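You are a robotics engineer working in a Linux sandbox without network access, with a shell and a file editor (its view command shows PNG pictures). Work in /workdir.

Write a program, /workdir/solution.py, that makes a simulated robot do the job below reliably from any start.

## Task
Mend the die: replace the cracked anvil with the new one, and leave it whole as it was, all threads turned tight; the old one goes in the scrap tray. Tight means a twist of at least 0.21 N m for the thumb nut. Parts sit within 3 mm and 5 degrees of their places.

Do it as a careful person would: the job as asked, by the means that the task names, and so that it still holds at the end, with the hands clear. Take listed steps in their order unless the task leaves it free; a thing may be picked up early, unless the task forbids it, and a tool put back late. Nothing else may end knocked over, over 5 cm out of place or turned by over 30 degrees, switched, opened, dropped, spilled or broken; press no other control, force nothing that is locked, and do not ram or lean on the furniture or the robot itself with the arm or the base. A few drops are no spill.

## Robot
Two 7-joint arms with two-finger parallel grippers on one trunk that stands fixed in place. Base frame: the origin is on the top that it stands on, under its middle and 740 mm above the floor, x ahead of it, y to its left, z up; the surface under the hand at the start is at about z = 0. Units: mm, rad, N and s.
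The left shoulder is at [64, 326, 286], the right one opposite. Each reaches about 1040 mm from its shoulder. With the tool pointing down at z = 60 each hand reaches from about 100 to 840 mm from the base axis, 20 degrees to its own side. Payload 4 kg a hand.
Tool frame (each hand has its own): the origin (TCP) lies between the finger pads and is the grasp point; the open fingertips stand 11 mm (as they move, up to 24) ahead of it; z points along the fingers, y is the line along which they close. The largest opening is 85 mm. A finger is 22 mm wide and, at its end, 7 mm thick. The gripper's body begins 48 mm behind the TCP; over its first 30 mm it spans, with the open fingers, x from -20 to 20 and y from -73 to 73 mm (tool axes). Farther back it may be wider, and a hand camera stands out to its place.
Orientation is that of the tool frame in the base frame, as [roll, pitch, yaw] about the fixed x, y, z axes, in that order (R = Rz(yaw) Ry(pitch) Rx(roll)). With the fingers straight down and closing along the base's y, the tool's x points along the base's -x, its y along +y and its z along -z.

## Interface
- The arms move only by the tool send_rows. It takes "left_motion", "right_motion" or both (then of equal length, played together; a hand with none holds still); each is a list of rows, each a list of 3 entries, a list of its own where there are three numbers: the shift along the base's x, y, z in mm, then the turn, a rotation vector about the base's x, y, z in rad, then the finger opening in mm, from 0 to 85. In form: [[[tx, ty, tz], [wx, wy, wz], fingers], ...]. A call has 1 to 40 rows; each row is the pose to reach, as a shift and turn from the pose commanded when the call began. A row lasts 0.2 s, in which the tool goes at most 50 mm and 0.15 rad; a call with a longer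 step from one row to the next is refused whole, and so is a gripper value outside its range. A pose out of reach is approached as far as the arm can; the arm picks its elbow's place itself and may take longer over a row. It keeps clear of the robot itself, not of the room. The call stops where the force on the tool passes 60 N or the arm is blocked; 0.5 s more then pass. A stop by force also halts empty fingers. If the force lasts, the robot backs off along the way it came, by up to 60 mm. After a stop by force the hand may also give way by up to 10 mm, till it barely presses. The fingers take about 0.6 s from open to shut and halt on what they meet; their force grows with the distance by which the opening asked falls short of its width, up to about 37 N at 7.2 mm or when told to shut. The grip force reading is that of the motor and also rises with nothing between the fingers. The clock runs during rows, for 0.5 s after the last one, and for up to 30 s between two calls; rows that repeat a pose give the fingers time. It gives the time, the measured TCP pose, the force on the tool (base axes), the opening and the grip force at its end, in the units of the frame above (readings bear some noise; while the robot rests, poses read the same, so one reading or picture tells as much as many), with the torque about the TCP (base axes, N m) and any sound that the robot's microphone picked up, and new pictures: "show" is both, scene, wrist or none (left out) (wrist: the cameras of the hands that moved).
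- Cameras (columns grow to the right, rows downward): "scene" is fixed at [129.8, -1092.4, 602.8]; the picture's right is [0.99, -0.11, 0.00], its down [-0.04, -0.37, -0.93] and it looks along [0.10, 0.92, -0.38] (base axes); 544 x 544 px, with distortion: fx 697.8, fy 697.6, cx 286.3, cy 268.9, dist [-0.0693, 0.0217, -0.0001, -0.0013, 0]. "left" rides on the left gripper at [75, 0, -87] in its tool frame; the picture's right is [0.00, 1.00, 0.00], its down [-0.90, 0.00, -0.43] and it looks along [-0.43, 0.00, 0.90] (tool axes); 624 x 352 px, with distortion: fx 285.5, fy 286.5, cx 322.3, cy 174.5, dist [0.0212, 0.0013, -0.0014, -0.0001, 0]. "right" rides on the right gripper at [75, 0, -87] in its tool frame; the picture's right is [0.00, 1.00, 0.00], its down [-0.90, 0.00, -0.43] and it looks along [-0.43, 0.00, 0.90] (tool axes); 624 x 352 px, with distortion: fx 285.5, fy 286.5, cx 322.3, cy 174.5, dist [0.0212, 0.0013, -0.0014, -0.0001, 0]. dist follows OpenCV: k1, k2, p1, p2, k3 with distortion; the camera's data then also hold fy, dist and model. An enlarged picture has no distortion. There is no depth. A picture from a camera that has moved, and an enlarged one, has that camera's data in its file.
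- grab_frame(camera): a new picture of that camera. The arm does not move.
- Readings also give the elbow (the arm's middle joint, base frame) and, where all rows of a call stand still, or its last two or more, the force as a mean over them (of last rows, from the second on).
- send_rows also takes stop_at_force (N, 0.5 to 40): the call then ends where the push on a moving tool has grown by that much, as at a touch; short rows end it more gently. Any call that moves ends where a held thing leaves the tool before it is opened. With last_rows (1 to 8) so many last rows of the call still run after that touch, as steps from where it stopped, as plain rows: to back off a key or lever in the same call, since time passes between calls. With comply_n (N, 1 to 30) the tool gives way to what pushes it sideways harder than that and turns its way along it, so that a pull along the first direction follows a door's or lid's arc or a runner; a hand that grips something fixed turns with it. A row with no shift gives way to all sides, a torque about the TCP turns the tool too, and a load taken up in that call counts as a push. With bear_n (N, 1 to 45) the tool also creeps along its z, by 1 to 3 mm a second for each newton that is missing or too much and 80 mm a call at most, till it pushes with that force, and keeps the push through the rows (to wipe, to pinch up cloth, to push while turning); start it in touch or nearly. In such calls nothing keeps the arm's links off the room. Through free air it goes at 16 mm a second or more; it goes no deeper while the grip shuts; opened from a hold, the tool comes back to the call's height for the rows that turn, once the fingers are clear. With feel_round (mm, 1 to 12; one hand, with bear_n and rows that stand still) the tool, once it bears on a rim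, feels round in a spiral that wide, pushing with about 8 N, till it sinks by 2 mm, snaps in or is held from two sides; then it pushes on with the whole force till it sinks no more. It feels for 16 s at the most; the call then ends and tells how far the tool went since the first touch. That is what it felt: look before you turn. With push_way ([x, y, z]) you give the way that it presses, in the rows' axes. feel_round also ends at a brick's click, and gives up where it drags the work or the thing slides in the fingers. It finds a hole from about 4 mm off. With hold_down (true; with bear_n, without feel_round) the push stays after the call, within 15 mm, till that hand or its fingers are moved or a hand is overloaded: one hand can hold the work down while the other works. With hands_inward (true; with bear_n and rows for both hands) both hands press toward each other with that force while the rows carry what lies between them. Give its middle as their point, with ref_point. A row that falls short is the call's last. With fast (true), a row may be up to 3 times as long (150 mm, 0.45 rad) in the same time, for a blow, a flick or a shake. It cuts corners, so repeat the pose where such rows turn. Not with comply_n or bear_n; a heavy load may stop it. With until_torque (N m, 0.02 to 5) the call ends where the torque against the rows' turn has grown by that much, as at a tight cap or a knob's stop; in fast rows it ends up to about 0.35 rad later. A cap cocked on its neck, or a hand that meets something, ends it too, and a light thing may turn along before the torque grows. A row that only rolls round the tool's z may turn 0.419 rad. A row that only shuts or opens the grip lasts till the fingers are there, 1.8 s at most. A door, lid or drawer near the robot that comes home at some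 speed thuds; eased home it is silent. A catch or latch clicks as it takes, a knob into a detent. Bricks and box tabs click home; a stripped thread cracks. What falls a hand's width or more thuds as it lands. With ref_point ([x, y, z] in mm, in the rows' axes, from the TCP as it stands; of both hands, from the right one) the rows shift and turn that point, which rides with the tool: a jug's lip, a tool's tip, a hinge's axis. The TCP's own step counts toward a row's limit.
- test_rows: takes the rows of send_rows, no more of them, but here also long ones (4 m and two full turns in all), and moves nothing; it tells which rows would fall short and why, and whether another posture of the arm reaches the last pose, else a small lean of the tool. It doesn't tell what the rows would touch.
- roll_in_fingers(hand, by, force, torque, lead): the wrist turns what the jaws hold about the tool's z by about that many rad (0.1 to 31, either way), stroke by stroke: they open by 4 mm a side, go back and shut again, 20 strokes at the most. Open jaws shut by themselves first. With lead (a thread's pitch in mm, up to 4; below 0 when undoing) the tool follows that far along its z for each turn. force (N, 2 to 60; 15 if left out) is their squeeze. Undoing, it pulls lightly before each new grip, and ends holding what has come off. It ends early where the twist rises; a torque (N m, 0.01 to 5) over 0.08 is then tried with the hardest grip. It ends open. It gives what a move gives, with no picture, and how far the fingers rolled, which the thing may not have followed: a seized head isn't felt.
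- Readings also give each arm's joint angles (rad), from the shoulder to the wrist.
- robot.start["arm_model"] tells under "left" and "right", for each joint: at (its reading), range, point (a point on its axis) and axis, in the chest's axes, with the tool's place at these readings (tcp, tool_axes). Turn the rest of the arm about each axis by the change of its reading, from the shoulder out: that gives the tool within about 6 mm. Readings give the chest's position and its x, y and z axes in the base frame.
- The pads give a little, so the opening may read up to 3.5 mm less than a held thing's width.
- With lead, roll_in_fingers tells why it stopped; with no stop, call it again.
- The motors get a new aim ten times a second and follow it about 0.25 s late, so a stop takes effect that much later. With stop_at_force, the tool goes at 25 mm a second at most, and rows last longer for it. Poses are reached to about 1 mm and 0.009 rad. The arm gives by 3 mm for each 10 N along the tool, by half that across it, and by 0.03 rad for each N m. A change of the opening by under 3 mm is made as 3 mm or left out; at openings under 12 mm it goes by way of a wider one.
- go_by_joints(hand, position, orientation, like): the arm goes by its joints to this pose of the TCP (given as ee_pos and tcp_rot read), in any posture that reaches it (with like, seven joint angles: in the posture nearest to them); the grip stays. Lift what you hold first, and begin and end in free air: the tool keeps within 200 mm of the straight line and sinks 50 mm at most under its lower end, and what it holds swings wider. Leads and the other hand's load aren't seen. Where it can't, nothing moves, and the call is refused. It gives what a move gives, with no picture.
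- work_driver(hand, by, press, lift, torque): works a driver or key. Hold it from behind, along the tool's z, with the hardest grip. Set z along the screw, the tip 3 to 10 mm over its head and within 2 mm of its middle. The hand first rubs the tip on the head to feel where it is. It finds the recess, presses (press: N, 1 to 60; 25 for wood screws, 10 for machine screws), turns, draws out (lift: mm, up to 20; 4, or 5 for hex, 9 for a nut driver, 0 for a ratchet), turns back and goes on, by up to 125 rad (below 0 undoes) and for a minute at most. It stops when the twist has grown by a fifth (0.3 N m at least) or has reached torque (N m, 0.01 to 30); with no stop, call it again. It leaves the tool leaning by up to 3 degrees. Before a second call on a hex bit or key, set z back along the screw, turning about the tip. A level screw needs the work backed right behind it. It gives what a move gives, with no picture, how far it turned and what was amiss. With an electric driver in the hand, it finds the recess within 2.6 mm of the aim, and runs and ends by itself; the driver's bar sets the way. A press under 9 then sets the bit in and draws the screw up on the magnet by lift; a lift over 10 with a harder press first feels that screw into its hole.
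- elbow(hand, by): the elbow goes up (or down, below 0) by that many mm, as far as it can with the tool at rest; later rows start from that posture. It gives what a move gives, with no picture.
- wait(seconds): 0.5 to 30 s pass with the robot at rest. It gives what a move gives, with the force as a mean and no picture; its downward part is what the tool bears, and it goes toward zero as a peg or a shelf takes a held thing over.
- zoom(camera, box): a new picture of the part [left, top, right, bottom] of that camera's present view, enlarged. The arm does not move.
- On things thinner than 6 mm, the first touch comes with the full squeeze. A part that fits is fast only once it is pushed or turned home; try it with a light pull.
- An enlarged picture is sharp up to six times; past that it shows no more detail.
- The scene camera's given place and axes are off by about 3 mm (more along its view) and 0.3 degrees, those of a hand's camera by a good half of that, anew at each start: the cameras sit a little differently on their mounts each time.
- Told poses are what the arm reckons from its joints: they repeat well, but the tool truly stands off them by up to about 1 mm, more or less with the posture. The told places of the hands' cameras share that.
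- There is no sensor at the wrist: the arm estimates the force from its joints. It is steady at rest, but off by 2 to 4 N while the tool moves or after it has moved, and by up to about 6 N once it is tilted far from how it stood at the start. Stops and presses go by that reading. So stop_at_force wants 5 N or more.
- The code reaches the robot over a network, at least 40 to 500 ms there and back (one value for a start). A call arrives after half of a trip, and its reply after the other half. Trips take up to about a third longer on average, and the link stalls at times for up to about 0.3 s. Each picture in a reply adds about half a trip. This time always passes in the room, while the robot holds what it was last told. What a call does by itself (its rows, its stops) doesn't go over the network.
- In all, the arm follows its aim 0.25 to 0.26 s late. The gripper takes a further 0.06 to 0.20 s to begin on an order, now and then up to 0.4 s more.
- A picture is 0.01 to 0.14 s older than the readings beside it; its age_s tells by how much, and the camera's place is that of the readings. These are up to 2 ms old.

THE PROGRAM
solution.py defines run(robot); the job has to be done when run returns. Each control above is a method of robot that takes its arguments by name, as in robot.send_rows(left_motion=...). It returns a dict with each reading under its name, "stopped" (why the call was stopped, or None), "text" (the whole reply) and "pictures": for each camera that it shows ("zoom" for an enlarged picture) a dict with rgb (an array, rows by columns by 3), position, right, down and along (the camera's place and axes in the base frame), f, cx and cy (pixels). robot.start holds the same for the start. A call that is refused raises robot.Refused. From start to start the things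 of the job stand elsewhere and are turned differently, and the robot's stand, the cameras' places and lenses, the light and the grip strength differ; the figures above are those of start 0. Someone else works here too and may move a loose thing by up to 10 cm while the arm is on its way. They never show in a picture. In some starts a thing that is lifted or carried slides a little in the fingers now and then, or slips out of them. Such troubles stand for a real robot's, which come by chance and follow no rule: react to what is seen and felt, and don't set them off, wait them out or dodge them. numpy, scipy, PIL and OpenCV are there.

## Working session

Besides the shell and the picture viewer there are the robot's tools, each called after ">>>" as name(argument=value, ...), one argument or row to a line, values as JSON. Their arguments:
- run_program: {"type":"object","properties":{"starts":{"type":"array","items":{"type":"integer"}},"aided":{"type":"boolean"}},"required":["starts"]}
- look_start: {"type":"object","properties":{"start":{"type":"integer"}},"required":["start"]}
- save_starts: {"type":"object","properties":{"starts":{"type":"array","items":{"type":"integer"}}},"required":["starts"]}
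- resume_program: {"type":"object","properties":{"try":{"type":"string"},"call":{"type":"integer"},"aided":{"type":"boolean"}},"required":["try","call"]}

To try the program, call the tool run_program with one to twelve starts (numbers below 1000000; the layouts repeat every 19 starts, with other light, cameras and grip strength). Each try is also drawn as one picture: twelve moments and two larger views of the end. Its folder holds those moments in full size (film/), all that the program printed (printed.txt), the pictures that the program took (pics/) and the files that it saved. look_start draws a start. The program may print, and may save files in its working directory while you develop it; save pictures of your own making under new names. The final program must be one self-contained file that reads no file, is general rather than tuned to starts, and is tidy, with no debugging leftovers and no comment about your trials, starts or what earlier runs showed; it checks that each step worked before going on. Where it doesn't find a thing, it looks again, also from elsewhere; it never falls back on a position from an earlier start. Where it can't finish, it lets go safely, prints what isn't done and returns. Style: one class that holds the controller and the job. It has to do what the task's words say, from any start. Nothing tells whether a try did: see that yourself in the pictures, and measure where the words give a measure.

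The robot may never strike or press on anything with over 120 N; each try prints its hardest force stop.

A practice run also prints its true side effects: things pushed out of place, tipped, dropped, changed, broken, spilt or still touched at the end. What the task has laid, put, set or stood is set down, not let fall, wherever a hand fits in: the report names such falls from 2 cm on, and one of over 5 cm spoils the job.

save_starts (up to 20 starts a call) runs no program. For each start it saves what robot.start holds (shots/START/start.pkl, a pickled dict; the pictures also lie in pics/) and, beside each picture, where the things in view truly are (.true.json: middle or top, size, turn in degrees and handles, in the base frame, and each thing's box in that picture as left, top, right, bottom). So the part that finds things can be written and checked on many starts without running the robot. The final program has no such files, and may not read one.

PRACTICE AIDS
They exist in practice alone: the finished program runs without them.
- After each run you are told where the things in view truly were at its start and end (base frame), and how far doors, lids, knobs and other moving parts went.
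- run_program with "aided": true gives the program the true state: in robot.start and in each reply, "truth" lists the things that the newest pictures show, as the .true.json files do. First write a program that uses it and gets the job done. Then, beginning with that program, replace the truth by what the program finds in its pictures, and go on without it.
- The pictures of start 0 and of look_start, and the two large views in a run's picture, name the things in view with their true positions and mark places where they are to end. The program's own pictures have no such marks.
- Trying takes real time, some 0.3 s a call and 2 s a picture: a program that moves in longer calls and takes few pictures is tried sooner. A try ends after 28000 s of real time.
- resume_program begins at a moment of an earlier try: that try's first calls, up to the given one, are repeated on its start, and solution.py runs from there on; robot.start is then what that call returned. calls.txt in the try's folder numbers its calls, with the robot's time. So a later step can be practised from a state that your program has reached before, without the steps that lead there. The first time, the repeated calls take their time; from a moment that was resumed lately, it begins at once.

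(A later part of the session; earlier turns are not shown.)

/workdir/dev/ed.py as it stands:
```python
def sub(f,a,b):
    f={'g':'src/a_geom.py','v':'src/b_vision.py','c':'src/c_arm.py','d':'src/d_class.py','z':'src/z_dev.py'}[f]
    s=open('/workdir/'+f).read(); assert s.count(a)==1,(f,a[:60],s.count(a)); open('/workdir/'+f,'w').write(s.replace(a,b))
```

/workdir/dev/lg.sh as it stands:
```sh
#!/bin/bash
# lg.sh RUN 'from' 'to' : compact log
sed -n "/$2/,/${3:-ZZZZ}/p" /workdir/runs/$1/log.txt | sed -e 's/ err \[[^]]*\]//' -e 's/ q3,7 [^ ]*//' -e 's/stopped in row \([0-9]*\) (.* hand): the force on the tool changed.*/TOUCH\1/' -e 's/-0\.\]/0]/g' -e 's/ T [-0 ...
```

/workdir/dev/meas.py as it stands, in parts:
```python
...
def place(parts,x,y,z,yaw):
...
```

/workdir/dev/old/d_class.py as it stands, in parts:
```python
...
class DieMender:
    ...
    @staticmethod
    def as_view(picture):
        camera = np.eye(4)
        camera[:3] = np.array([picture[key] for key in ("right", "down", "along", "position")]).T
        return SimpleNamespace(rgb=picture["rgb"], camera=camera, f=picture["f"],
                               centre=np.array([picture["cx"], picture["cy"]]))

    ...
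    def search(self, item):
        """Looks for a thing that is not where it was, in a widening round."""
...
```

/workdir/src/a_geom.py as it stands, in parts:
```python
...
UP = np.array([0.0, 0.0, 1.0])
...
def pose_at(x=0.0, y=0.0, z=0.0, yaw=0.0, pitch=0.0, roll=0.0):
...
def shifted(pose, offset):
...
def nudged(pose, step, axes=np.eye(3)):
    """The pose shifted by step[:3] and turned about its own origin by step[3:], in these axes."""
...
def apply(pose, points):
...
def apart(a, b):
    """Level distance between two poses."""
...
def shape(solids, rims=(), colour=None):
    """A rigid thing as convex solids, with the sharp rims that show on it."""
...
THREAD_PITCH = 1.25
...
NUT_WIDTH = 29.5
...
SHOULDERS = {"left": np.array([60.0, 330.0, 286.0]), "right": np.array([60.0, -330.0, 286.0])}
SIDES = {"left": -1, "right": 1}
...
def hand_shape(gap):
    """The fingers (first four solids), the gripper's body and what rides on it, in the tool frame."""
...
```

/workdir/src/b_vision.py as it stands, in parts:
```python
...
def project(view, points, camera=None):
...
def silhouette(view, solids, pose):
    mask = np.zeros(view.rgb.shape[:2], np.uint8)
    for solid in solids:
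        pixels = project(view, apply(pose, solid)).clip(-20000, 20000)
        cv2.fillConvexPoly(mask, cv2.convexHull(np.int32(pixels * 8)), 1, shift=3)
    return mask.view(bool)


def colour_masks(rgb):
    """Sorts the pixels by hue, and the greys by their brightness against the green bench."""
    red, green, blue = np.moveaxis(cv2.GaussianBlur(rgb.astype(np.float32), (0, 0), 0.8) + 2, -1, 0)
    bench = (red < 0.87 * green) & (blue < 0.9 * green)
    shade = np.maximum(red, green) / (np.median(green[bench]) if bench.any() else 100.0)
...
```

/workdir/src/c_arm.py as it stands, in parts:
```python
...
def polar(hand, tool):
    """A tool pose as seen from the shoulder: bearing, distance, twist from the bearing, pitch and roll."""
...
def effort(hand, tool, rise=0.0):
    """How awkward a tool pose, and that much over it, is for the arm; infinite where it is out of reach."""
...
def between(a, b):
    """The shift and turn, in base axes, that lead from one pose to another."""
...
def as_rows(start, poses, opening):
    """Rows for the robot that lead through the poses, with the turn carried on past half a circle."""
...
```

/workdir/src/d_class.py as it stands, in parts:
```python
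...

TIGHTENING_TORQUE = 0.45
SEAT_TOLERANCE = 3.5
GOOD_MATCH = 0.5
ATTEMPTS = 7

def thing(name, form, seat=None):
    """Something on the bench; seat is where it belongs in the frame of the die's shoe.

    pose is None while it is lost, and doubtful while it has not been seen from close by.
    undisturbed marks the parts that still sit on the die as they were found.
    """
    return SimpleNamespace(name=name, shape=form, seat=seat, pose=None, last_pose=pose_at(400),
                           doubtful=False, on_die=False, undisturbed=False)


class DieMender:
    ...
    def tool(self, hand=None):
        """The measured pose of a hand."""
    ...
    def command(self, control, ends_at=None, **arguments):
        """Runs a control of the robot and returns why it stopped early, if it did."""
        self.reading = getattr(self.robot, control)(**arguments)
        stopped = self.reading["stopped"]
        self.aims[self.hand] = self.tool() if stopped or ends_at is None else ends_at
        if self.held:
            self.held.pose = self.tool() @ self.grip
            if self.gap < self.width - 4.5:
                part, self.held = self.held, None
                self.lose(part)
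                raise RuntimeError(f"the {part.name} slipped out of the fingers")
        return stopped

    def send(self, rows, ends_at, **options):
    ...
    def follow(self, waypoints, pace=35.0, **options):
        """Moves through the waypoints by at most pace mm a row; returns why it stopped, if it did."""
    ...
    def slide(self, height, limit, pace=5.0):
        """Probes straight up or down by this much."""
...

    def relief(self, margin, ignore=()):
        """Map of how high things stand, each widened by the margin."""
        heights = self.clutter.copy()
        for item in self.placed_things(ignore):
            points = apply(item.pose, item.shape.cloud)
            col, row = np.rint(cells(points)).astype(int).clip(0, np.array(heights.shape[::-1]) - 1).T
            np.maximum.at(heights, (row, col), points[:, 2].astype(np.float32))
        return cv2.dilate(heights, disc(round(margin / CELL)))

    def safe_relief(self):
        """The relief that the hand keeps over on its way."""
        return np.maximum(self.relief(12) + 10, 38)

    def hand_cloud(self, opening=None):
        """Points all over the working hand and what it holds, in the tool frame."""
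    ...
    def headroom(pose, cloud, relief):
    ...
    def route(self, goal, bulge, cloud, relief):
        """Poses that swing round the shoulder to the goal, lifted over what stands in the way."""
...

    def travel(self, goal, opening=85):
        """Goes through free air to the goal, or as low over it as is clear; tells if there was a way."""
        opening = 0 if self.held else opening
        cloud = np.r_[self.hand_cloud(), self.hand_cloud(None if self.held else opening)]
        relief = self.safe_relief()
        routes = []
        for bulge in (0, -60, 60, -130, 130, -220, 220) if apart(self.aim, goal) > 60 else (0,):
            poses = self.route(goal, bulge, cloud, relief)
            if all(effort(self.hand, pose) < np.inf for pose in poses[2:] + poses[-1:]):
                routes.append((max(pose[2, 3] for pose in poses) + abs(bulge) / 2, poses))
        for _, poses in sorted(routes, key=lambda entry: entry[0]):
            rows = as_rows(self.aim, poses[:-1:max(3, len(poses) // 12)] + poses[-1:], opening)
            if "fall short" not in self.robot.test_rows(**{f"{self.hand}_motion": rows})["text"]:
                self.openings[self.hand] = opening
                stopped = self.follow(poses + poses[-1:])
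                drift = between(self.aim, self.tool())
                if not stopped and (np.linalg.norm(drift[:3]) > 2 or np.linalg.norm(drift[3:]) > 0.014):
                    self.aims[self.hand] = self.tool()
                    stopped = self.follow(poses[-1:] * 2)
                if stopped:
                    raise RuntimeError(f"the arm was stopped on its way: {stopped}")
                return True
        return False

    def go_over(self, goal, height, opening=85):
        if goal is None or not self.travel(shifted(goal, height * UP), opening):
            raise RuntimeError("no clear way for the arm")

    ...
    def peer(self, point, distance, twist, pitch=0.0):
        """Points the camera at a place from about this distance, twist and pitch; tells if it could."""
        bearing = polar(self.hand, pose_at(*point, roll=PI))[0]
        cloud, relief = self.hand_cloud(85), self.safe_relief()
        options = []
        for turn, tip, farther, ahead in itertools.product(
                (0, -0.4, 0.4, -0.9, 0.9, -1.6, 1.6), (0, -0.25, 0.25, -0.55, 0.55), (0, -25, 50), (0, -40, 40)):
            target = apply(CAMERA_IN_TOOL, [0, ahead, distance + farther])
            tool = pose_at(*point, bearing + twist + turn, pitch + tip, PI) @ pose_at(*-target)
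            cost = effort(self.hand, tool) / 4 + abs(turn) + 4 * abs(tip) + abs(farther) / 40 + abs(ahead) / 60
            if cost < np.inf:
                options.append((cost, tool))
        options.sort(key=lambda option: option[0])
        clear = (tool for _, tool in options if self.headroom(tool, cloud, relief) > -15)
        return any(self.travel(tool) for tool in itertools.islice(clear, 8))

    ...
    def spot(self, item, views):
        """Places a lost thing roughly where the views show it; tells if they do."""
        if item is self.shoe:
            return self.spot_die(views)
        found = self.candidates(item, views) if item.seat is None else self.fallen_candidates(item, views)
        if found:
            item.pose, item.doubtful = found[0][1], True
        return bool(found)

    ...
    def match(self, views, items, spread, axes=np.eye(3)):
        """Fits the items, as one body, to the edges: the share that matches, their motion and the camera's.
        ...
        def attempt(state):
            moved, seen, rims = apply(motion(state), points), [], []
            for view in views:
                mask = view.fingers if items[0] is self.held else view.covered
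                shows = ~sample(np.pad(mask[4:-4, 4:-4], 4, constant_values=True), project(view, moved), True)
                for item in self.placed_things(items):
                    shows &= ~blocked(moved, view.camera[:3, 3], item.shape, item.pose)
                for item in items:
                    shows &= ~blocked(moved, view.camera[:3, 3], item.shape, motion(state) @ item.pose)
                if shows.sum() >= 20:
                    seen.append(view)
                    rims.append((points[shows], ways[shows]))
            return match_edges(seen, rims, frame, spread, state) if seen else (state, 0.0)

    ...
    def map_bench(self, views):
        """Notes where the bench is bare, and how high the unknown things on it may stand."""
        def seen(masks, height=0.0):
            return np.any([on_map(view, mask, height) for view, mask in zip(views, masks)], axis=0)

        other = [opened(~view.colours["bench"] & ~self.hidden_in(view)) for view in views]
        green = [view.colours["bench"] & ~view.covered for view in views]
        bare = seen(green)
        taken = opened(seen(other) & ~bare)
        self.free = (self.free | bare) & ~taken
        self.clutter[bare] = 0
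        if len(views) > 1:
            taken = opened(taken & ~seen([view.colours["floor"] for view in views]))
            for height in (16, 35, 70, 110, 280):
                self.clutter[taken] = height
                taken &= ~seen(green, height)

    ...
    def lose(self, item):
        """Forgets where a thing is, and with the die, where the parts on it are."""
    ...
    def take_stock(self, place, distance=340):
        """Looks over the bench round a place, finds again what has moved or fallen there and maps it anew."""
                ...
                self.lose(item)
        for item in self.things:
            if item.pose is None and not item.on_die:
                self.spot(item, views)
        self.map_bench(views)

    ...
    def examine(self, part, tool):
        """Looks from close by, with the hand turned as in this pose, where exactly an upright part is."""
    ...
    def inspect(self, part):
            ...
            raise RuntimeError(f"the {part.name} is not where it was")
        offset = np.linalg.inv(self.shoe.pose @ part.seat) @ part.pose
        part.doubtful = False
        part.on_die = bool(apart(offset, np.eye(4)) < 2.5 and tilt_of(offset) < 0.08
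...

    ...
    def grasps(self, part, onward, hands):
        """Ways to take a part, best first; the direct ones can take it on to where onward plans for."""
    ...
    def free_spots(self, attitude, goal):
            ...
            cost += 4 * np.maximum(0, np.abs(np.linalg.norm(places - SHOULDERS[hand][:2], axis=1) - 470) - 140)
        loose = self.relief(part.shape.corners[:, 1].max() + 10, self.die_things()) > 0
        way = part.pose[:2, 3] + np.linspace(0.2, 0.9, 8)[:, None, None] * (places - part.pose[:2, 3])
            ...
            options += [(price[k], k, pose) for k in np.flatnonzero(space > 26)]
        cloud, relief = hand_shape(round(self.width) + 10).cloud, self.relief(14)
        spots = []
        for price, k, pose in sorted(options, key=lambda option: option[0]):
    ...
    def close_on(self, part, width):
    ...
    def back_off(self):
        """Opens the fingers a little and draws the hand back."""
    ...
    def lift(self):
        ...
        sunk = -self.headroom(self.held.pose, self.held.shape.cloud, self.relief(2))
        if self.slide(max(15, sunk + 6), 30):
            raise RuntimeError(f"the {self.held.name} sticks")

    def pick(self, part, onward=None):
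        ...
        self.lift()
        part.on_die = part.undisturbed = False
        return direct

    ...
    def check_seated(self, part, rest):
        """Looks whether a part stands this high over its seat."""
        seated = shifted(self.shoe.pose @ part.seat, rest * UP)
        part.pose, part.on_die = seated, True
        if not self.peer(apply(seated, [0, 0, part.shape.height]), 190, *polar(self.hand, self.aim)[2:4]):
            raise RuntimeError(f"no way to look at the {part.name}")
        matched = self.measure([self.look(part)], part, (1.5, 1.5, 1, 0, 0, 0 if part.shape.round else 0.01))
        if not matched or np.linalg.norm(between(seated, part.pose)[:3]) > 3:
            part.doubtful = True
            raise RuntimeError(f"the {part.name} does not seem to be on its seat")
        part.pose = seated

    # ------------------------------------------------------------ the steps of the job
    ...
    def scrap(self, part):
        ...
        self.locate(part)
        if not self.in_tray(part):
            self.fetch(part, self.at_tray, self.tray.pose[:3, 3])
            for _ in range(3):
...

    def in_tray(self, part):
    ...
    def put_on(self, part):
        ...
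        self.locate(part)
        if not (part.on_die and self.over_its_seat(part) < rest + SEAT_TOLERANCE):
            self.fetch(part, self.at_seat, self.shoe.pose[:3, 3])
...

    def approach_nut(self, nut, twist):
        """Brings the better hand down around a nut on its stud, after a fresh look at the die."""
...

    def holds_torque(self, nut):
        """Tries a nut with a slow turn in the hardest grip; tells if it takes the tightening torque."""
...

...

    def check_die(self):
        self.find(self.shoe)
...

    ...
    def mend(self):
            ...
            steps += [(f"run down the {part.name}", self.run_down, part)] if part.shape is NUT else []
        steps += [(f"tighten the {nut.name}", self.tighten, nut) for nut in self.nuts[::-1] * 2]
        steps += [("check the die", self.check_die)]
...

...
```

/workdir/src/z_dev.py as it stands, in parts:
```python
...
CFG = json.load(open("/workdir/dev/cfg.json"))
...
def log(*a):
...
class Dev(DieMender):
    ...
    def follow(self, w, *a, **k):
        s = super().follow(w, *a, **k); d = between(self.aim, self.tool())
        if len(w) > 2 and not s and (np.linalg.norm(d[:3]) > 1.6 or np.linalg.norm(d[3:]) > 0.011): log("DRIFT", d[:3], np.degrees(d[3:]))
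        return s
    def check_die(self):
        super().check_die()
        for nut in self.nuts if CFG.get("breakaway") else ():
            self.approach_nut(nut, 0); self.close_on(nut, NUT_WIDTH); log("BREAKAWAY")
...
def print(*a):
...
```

View /tmp/a.png

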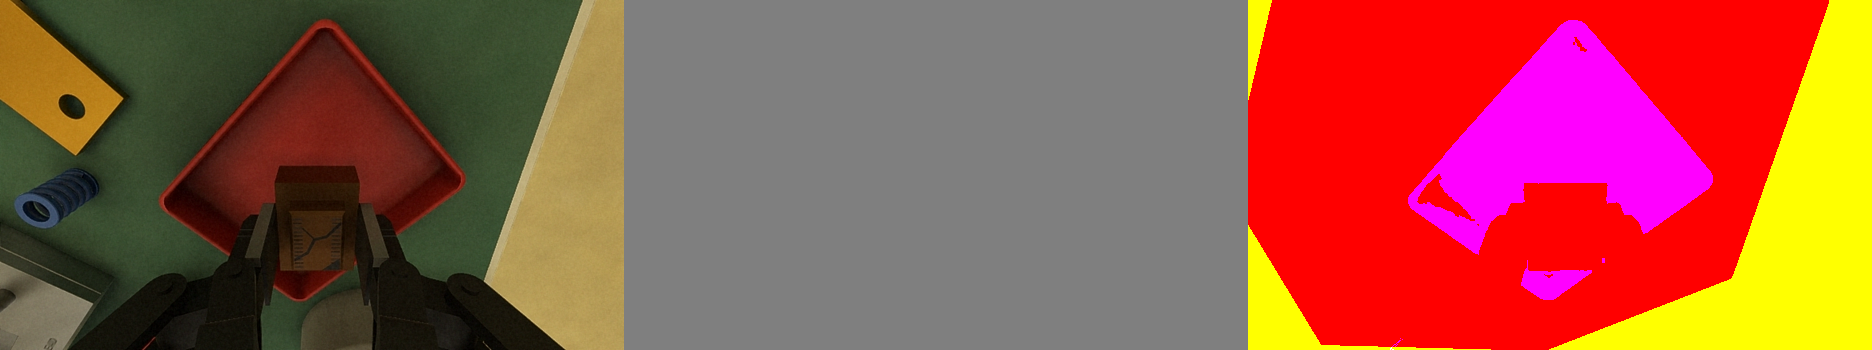

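```bash
cd /workdir/dev; python - <<'E'
exec(open('ed.py').read())
sub('v','''    for solid in solids:
        pixels = project(view, apply(pose, solid)).clip(-20000, 20000)
        cv2.fillConvexPoly(mask, cv2.convexHull(np.int32(pixels * 8)), 1, shift=3)
''','''    for solid in solids:
        corners = apply(pose, solid)
        depth = (corners - view.camera[:3, 3]) @ view.camera[:3, 2] - NEAREST_SEEN
        if depth.min() < 0:
            front, back = np.nonzero(np.outer(depth >= 0, depth < 0))
            cuts = (depth[front] / (depth[front] - depth[back]))[:, None]
            corners = np.r_[corners[depth >= 0], corners[front] + cuts * (corners[back] - corners[front])]
        if len(corners):
            cv2.fillConvexPoly(mask, cv2.convexHull(np.int32(project(view, corners) * 8)), 1, shift=3)
''')
sub('v','def as_view(picture):','NEAREST_SEEN = 20.0\n\n\ndef as_view(picture):')
sub('d','''            if item.pose is None and not item.on_die:
                self.spot(item, views)
''','''            if item.doubtful and item.pose is not None and apart(item.pose, pose_at(*place[:2])) < 200:
                item.last_pose = item.pose
                self.spot(item, views)
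            elif item.pose is None and not item.on_die:
                self.spot(item, views)
''')
sub('d','''            item.pose, item.doubtful = found[0][1], True
''','''            item.pose, item.doubtful = found[0][1], item.seat is not None
''')
sub('d','''        self.clutter[bare] = 0
''','''        self.clutter[bare | (self.relief(4, clutter=False) > 0)] = 0
''')
sub('d','''    def relief(self, margin, ignore=()):
        """Map of how high things stand, each widened by the margin."""
        heights = self.clutter.copy()
''','''    def relief(self, margin, ignore=(), clutter=True):
        """Map of how high things stand, each widened by the margin."""
        heights = self.clutter * clutter
''')
sub('d','''        offset = np.linalg.inv(self.shoe.pose @ part.seat) @ part.pose
''','''        for view in views:
            self.map_bench([view])
        offset = np.linalg.inv(self.shoe.pose @ part.seat) @ part.pose
''')
sub('d','if self.slide(max(15, sunk + 6), 30):','if self.slide(np.clip(sunk + 6, 15, 90), 30):')
s=open('/workdir/src/d_class.py').read()
a=s.index('    def travel(self'); b=s.index('    def go_over')
s=s[:a]+'''    def clear_route(self, goal, opening, margin):
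        """The lowest route to the goal that the arm can follow, or None."""
        cloud = np.r_[self.hand_cloud(), self.hand_cloud(None if self.held else opening)]
        relief = self.safe_relief(margin)
        routes = []
        for bulge in (0, -60, 60, -130, 130, -220, 220) if apart(self.aim, goal) > 60 else (0,):
            poses = self.route(goal, bulge, cloud, relief)
            if all(effort(self.hand, pose) < np.inf for pose in poses[2:] + poses[-1:]):
                routes.append((max(pose[2, 3] for pose in poses) + abs(bulge) / 2, poses))
        for _, poses in sorted(routes, key=lambda entry: entry[0]):
            rows = as_rows(self.aim, poses[1:-1:max(3, len(poses) // 12)] + poses[-1:], opening)
            if "fall short" not in self.robot.test_rows(**{f"{self.hand}_motion": rows})["text"]:
                return poses
        return None

    def travel(self, goal, opening=85):
        """Goes through free air to the goal, or as low over it as is clear; tells if there was a way."""
        opening = 0 if self.held else opening
        poses = self.clear_route(goal, opening, 12)
        if poses is None and self.headroom(self.aim, self.hand_cloud(85), self.safe_relief(12)) < -60:
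            opening = min(opening, self.openings[self.hand])
            poses = self.clear_route(goal, opening, 2)
        if poses is None:
            return False
        self.openings[self.hand] = opening
        for stretch in (poses + poses[-1:], poses[-1:]):
            stopped = self.follow(stretch)
            if stopped:
                raise RuntimeError(f"the arm was stopped on its way: {stopped}")
            if not self.retrim():
                break
        return True

    def retrim(self):
        """Brings the aim in line with the hand at rest in free air; tells if they were far apart."""
        drift = between(self.aim, self.tool())
        far = np.linalg.norm(drift[:3]) > 2.2 or np.linalg.norm(drift[3:]) > 0.015
        self.aims[self.hand] = nudged(self.aim, drift * (1 if far else 0.3))
        return far

'''+s[b:]
a=s.index('    def holds_torque(self'); b=s.index('    def check_die')
s=s[:a]+'''    def resists(self, nut):
        """Tries a nut with a slow turn in the hardest grip; tells if it takes the checking torque."""
        self.close_on(nut, NUT_WIDTH)
        rows = [[[0, 0, 0], [0, 0, -0.02 * k], 0] for k in range(1, 21)]
        return "torque grew" in (self.send(rows, None, until_torque=CHECKING_TORQUE) or "")

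    def tighten(self, nut):
        """Turns a nut on until it has twice shown to be tight."""
        self.approach_nut(nut, 0.3)
        signs = 0
        for _ in range(6):
            stopped = self.command("roll_in_fingers", hand=self.hand, by=6, force=30, lead=THREAD_PITCH,
                                   torque=TIGHTENING_TORQUE) or ""
            signs += ("torque asked" in stopped or "too hard" in stopped) + self.resists(nut)
            if signs >= 2:
                self.back_off()
                nut.pose = self.shoe.pose @ nut.seat
                return
        raise RuntimeError(f"the {nut.name} does not get tight")

'''+s[b:]
open('/workdir/src/d_class.py','w').write(s)
sub('d','TIGHTENING_TORQUE = 0.45\n','TIGHTENING_TORQUE = 0.45\nCHECKING_TORQUE = 0.38\n')
sub('d','ATTEMPTS = 7','ATTEMPTS = 10')
sub('d','for nut in self.nuts[::-1] * 2]','for nut in (*self.nuts[::-1], self.nuts[1])]')
sub('d','''    def safe_relief(self):
        """The relief that the hand keeps over on its way."""
        return np.maximum(self.relief(12) + 10, 38)''','''    def safe_relief(self, margin):
        """The relief that the hand keeps over on its way."""
        return np.maximum(self.relief(margin) + 10, 38)''')
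sub('d','self.hand_cloud(85), self.safe_relief()','self.hand_cloud(85), self.safe_relief(12)')
sub('d','''        loose = self.relief(part''','''        for column in (np.zeros(3), *SHOULDERS.values()):
            cost += 4 * np.maximum(0, 210 - np.linalg.norm(places - column[:2], axis=1))
        loose = self.relief(part''')
sub('d','''        cloud, relief = hand_shape(round(self.width) + 10).cloud, self.relief(14)
''','''        cloud, relief = np.r_[hand_shape(round(self.width) + 10).cloud, hand_shape(85).cloud], self.relief(14)
''')
# fallen parts are set down anew
sub('d','''                self.lose(part)
                raise RuntimeError(f"the {part.name} slipped''','''                part.fell = True
                self.lose(part)
                raise RuntimeError(f"the {part.name} slipped''')
sub('d','doubtful=False, on_die=False, undisturbed=False)','doubtful=False, fell=False, on_die=False, undisturbed=False)')
sub('d','part.on_die = part.undisturbed = False\n        return direct','part.on_die = part.undisturbed = part.fell = False\n        return direct')
sub('d','''        if not self.in_tray(part):
            self.fetch''','''        if not self.in_tray(part) or part.fell and self.grasps(part, self.at_tray, SIDES):
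            self.fetch''')
sub('d','''        if not (part.on_die and self.over''','''        if part.fell or not (part.on_die and self.over''')
sub('d','''        seated = shifted(self.shoe.pose @ part.seat, rest * UP)
        part.pose, part.on_die = seated, True
        if not self.peer(apply(seated, [0, 0, part.shape.height]), 190, *polar(self.hand, self.aim)[2:4]):
            raise RuntimeError(f"no way to look at the {part.name}")
''','''        part.pose, part.on_die, part.doubtful = shifted(self.shoe.pose @ part.seat, rest * UP), True, True
        self.examine(part, self.aim)
        seated = part.pose
''')
sub('d','''            part.doubtful = True
            raise RuntimeError(f"the {part.name} does not seem to be on its seat")
        part.pose = seated
''','''            raise RuntimeError(f"the {part.name} does not seem to be on its seat")
        part.pose, part.doubtful = seated, False
''')
sub('z','''        if len(w) > 2 and not s and (np.linalg.norm(d[:3]) > 1.6 or np.linalg.norm(d[3:]) > 0.011)''','''        if len(w) > 2 and not s and (np.linalg.norm(d[:3]) > 2.2 or np.linalg.norm(d[3:]) > 0.015)''')
sub('z','''for nut in self.nuts if CFG''','''for nut in self.nuts[::-1] if CFG''')
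E
cd ..; W=150 dev/lg.sh 021_start1 'STEP 10' 'STEP 12' | grep -v "^# [0-9]* t[0-9]* [lr]  [0-9]*  .*g 8[45]" | grep -v GRASP | cut -c1-130
cat > dev/sh.py <<'E'
# share statistics by item and kind
import sys,glob,re,collections,numpy as np
S=collections.defaultdict(list)
for g in sys.argv[1:]:
  for f in glob.glob(f'/workdir/runs/{g}_*/log.txt'):
    L=open(f).read().split('\n'); i=0
    while i<len(L):
        m=re.match(r'MEAS \[(\d+)\] ([a-z ]+?)(?: \d)? (\d\.\d\d) \[([-\d.]+),([-\d.]+),([-\d.]+).*true\[(-?\d+),(-?\d+),(-?\d+)',L[i])
        if m:
            s=float(m[3]); kind=''
            if i+2<len(L) and L[i+2].startswith('GRIP'): s=max(s,float(re.search(r' (\d\.\d\d) \[',L[i+1])[1])); kind='held '; i+=1
            S[kind+m[2]].append((s,f.split('/')[3],int(m[1])))
        i+=1
for k,v in sorted(S.items()):
    v.sort(); print(f"{k:20s} n{len(v):4d} med {v[len(v)//2][0]:.2f} low",' '.join(f"{s:.2f}@{r[1:].replace('_start','/')}:{i}" for s,r,i in v[:4]))
E
python dev/sh.py 020 021
```

```text
STEP 10 put_on stripper plate # 286 t510
MEAS [54] stripper plate 1.00 [380,92.1,2.8,67.3,0] true[381,91,3,67,0]
# 291 t522 r  3  [380.4,90.9,56.6,67.1,0.2] F [0.7,-1.5,0.7] g 60.40
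# 292 t523 r  2 10 [380.6,91.1,51.2,67.1,0.1] F [-0.6,0.1,-0.4] g 60.40
MEAS [55] stripper plate 1.00 [380,91.8,2.9,67.3,0] true[381,91,3,67,0]
# 294 t525 r  6 10 [380.5,90.6,21.4,67.1,0.3] F [2.2,0.7,1] g 60.40
# 295 t527 r  1  [380.5,90.6,21.7,67.3,0.4] F [-1.6,1.6,-0.6] g 50.00
# 296 t528 r  3 30 [380.9,90.4,36.3,67.3,0.4] F [-0.7,-1,-3] g 50.00
# 298 t531 r  12  [540.5,-42,134.4,67.3,0.4] F [0.9,-1,-3.9] g 50.00
DRIFT [1,-1.3,-0.1] [0,0.4,0]
MEAS [56] stripper plate 0.99 [540.8,-41.2,115.6,67.3,0.4] true[541,-42,116,67,0]
MEAS [56] stripper plate 0.98 [540.8,-41.2,115.6,67.3,0.4] true[541,-42,116,67,0]
GRIP stripper plate True [-0.1,0.1,0] -0.03
# 300 t533 r  3  [540.4,-41.8,125.9,67.3,0.4] F [0.6,0.7,-3.5] g 50.00
# 301 t534 r  5 6 [540,-41.8,117.4,67.3,0.4] F [2.1,0.8,-3] g 50.00
# 302 t538 r  14 12 [539.7,-41.7,62.2,67.3,0.3] F [0.4,1.6,-3.5] g 50.00
# 303 t540 r  7 7 [541,-42.1,56.9,67.1,0.8] F [4.5,-0.6,-3.4] g 50.00 TOUCH
# 304 t541 r  1  [540.2,-41.5,57.2,67.1,0.1] F [0.2,-0.4,0.4] g 60.40
# 305 t542 r  6 20 [540.1,-41.2,87.8,67.1,0.1] F [0.6,0.6,0.5] g 60.40
MEAS [57] stripper plate 0.93 [542,-40.4,37,67,0] true[542,-41,37,67,0]
STEP 11 put_on spring 1 # 308 t544
MEAS [58] spring 1 0.99 [452.8,-159.8,16.1,67.3,0] true[453,-160,16,68,0]
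# 313 t550 r  4  [453.2,-160.4,65.7,36.9,0.1] F [1.8,-0.7,1.2] g 32.40
MEAS [59] spring 1 0.95 [452.7,-159.9,16.1,67.3,0] true[453,-160,16,68,0]
# 315 t552 r  6 10 [452.6,-161,35.9,37,0.1] F [0.4,-0.1,2.3] g 32.40
# 316 t553 r  1  [453.4,-161.1,36.2,37.1,0.1] F [0.7,2,0.9] g 21.20
# 317 t555 r  4 30 [453.9,-160.9,51.3,37.1,0.2] F [1.5,0.4,-3] g 21.20
# 319 t557 r  7  [516.8,-98.2,149.4,37.1,0.2] F [-0.1,-1.8,-1.5] g 21.20
DRIFT [1.1,-1.1,0.6] [0.1,0.2,-0.1]
MEAS [60] spring 1 0.93 [516.2,-99.2,129.3,67.1,0.2] true[517,-99,130,71,1]
MEAS [60] spring 1 0.95 [516.5,-99,129.8,67.1,0.5] true[517,-99,130,71,1]
GRIP spring 1 True [-1.2,0.6,0] -0.01
# 321 t558 r  3  [516.4,-96.7,140.9,37.1,0.2] F [2.8,-0.6,0.4] g 21.20
# 322 t560 r  5 6 [516.8,-96.8,132,37.1,0.2] F [1.8,-0.4,0] g 21.20
# 323 t563 r  13 12 [517.3,-97.1,82.8,37.1,0.1] F [2.3,0.5,1.7] g 21.20
# 324 t566 r  7 7 [517.5,-96.5,73.9,37.1,0.2] F [2.2,-0.8,4] g 21.20 TOUCH
# 325 t566 r  1  [517.1,-97.2,72.9,37.1,0.2] F [1.7,1.2,-1.3] g 30.80
# 326 t568 r  6 20 [517.1,-97,103.3,37.1,0.2] F [0.9,0,-0.5] g 30.80
MEAS [61] spring 1 0.82 [517.9,-96.8,56,67.2,0] true[518,-97,56,71,0]
STEP 12 put_on spring 2 # 329 t570
cracked anvil        n  17 med 0.83 low 0.76@21/2:61 0.78@21/2:76 0.78@21/2:93 0.80@21/2:65
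die                  n 179 med 0.94 low 0.77@20/13:5 0.77@20/5:9 0.79@20/13:7 0.81@20/13:8
held cracked anvil   n  13 med 0.81 low 0.73@21/16:35 0.76@21/14:35 0.77@21/2:53 0.78@20/13:35
held new anvil       n  12 med 0.81 low 0.69@20/17:59 0.71@20/13:39 0.71@21/16:39 0.73@20/13:42
held punch plate     n  17 med 0.98 low 0.84@20/13:19 0.87@20/5:68 0.93@21/16:55 0.95@21/4:19
held spring          n  37 med 0.97 low 0.90@21/14:23 0.92@20/13:27 0.92@21/10:23 0.92@21/16:27
held stripper plate  n  17 med 0.98 low 0.90@20/13:31 0.90@21/4:43 0.91@21/14:43 0.93@20/13:45
held thumb nut       n  34 med 0.96 low 0.87@20/13:11 0.92@20/13:15 0.92@20/13:57 0.92@21/14:59
new anvil            n  28 med 0.80 low 0.69@20/13:41 0.74@21/14:38 0.74@21/16:38 0.75@20/3:39
punch plate          n  33 med 1.00 low 0.39@21/1:66 0.94@20/13:55 0.96@21/16:56 0.98@20/17:76
spring               n  62 med 0.93 low 0.70@20/13:52 0.72@21/1:65 0.75@20/17:70 0.75@21/16:48
stripper plate       n  29 med 1.00 low 0.93@21/1:57 0.94@21/16:44 0.94@21/4:44 0.98@20/17:63
thumb nut            n  60 med 0.89 low 0.72@21/4:72 0.73@20/13:12 0.77@20/3:75 0.77@21/16:63
```

```bash
cd /workdir && ls && wc -l src/*
```

```text
__pycache__
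dev
pics
runs
shots
solution.py
src
start0
  270 src/a_geom.py
  213 src/b_vision.py
   96 src/c_arm.py
  997 src/d_class.py
  140 src/z_dev.py
 1716 total
```

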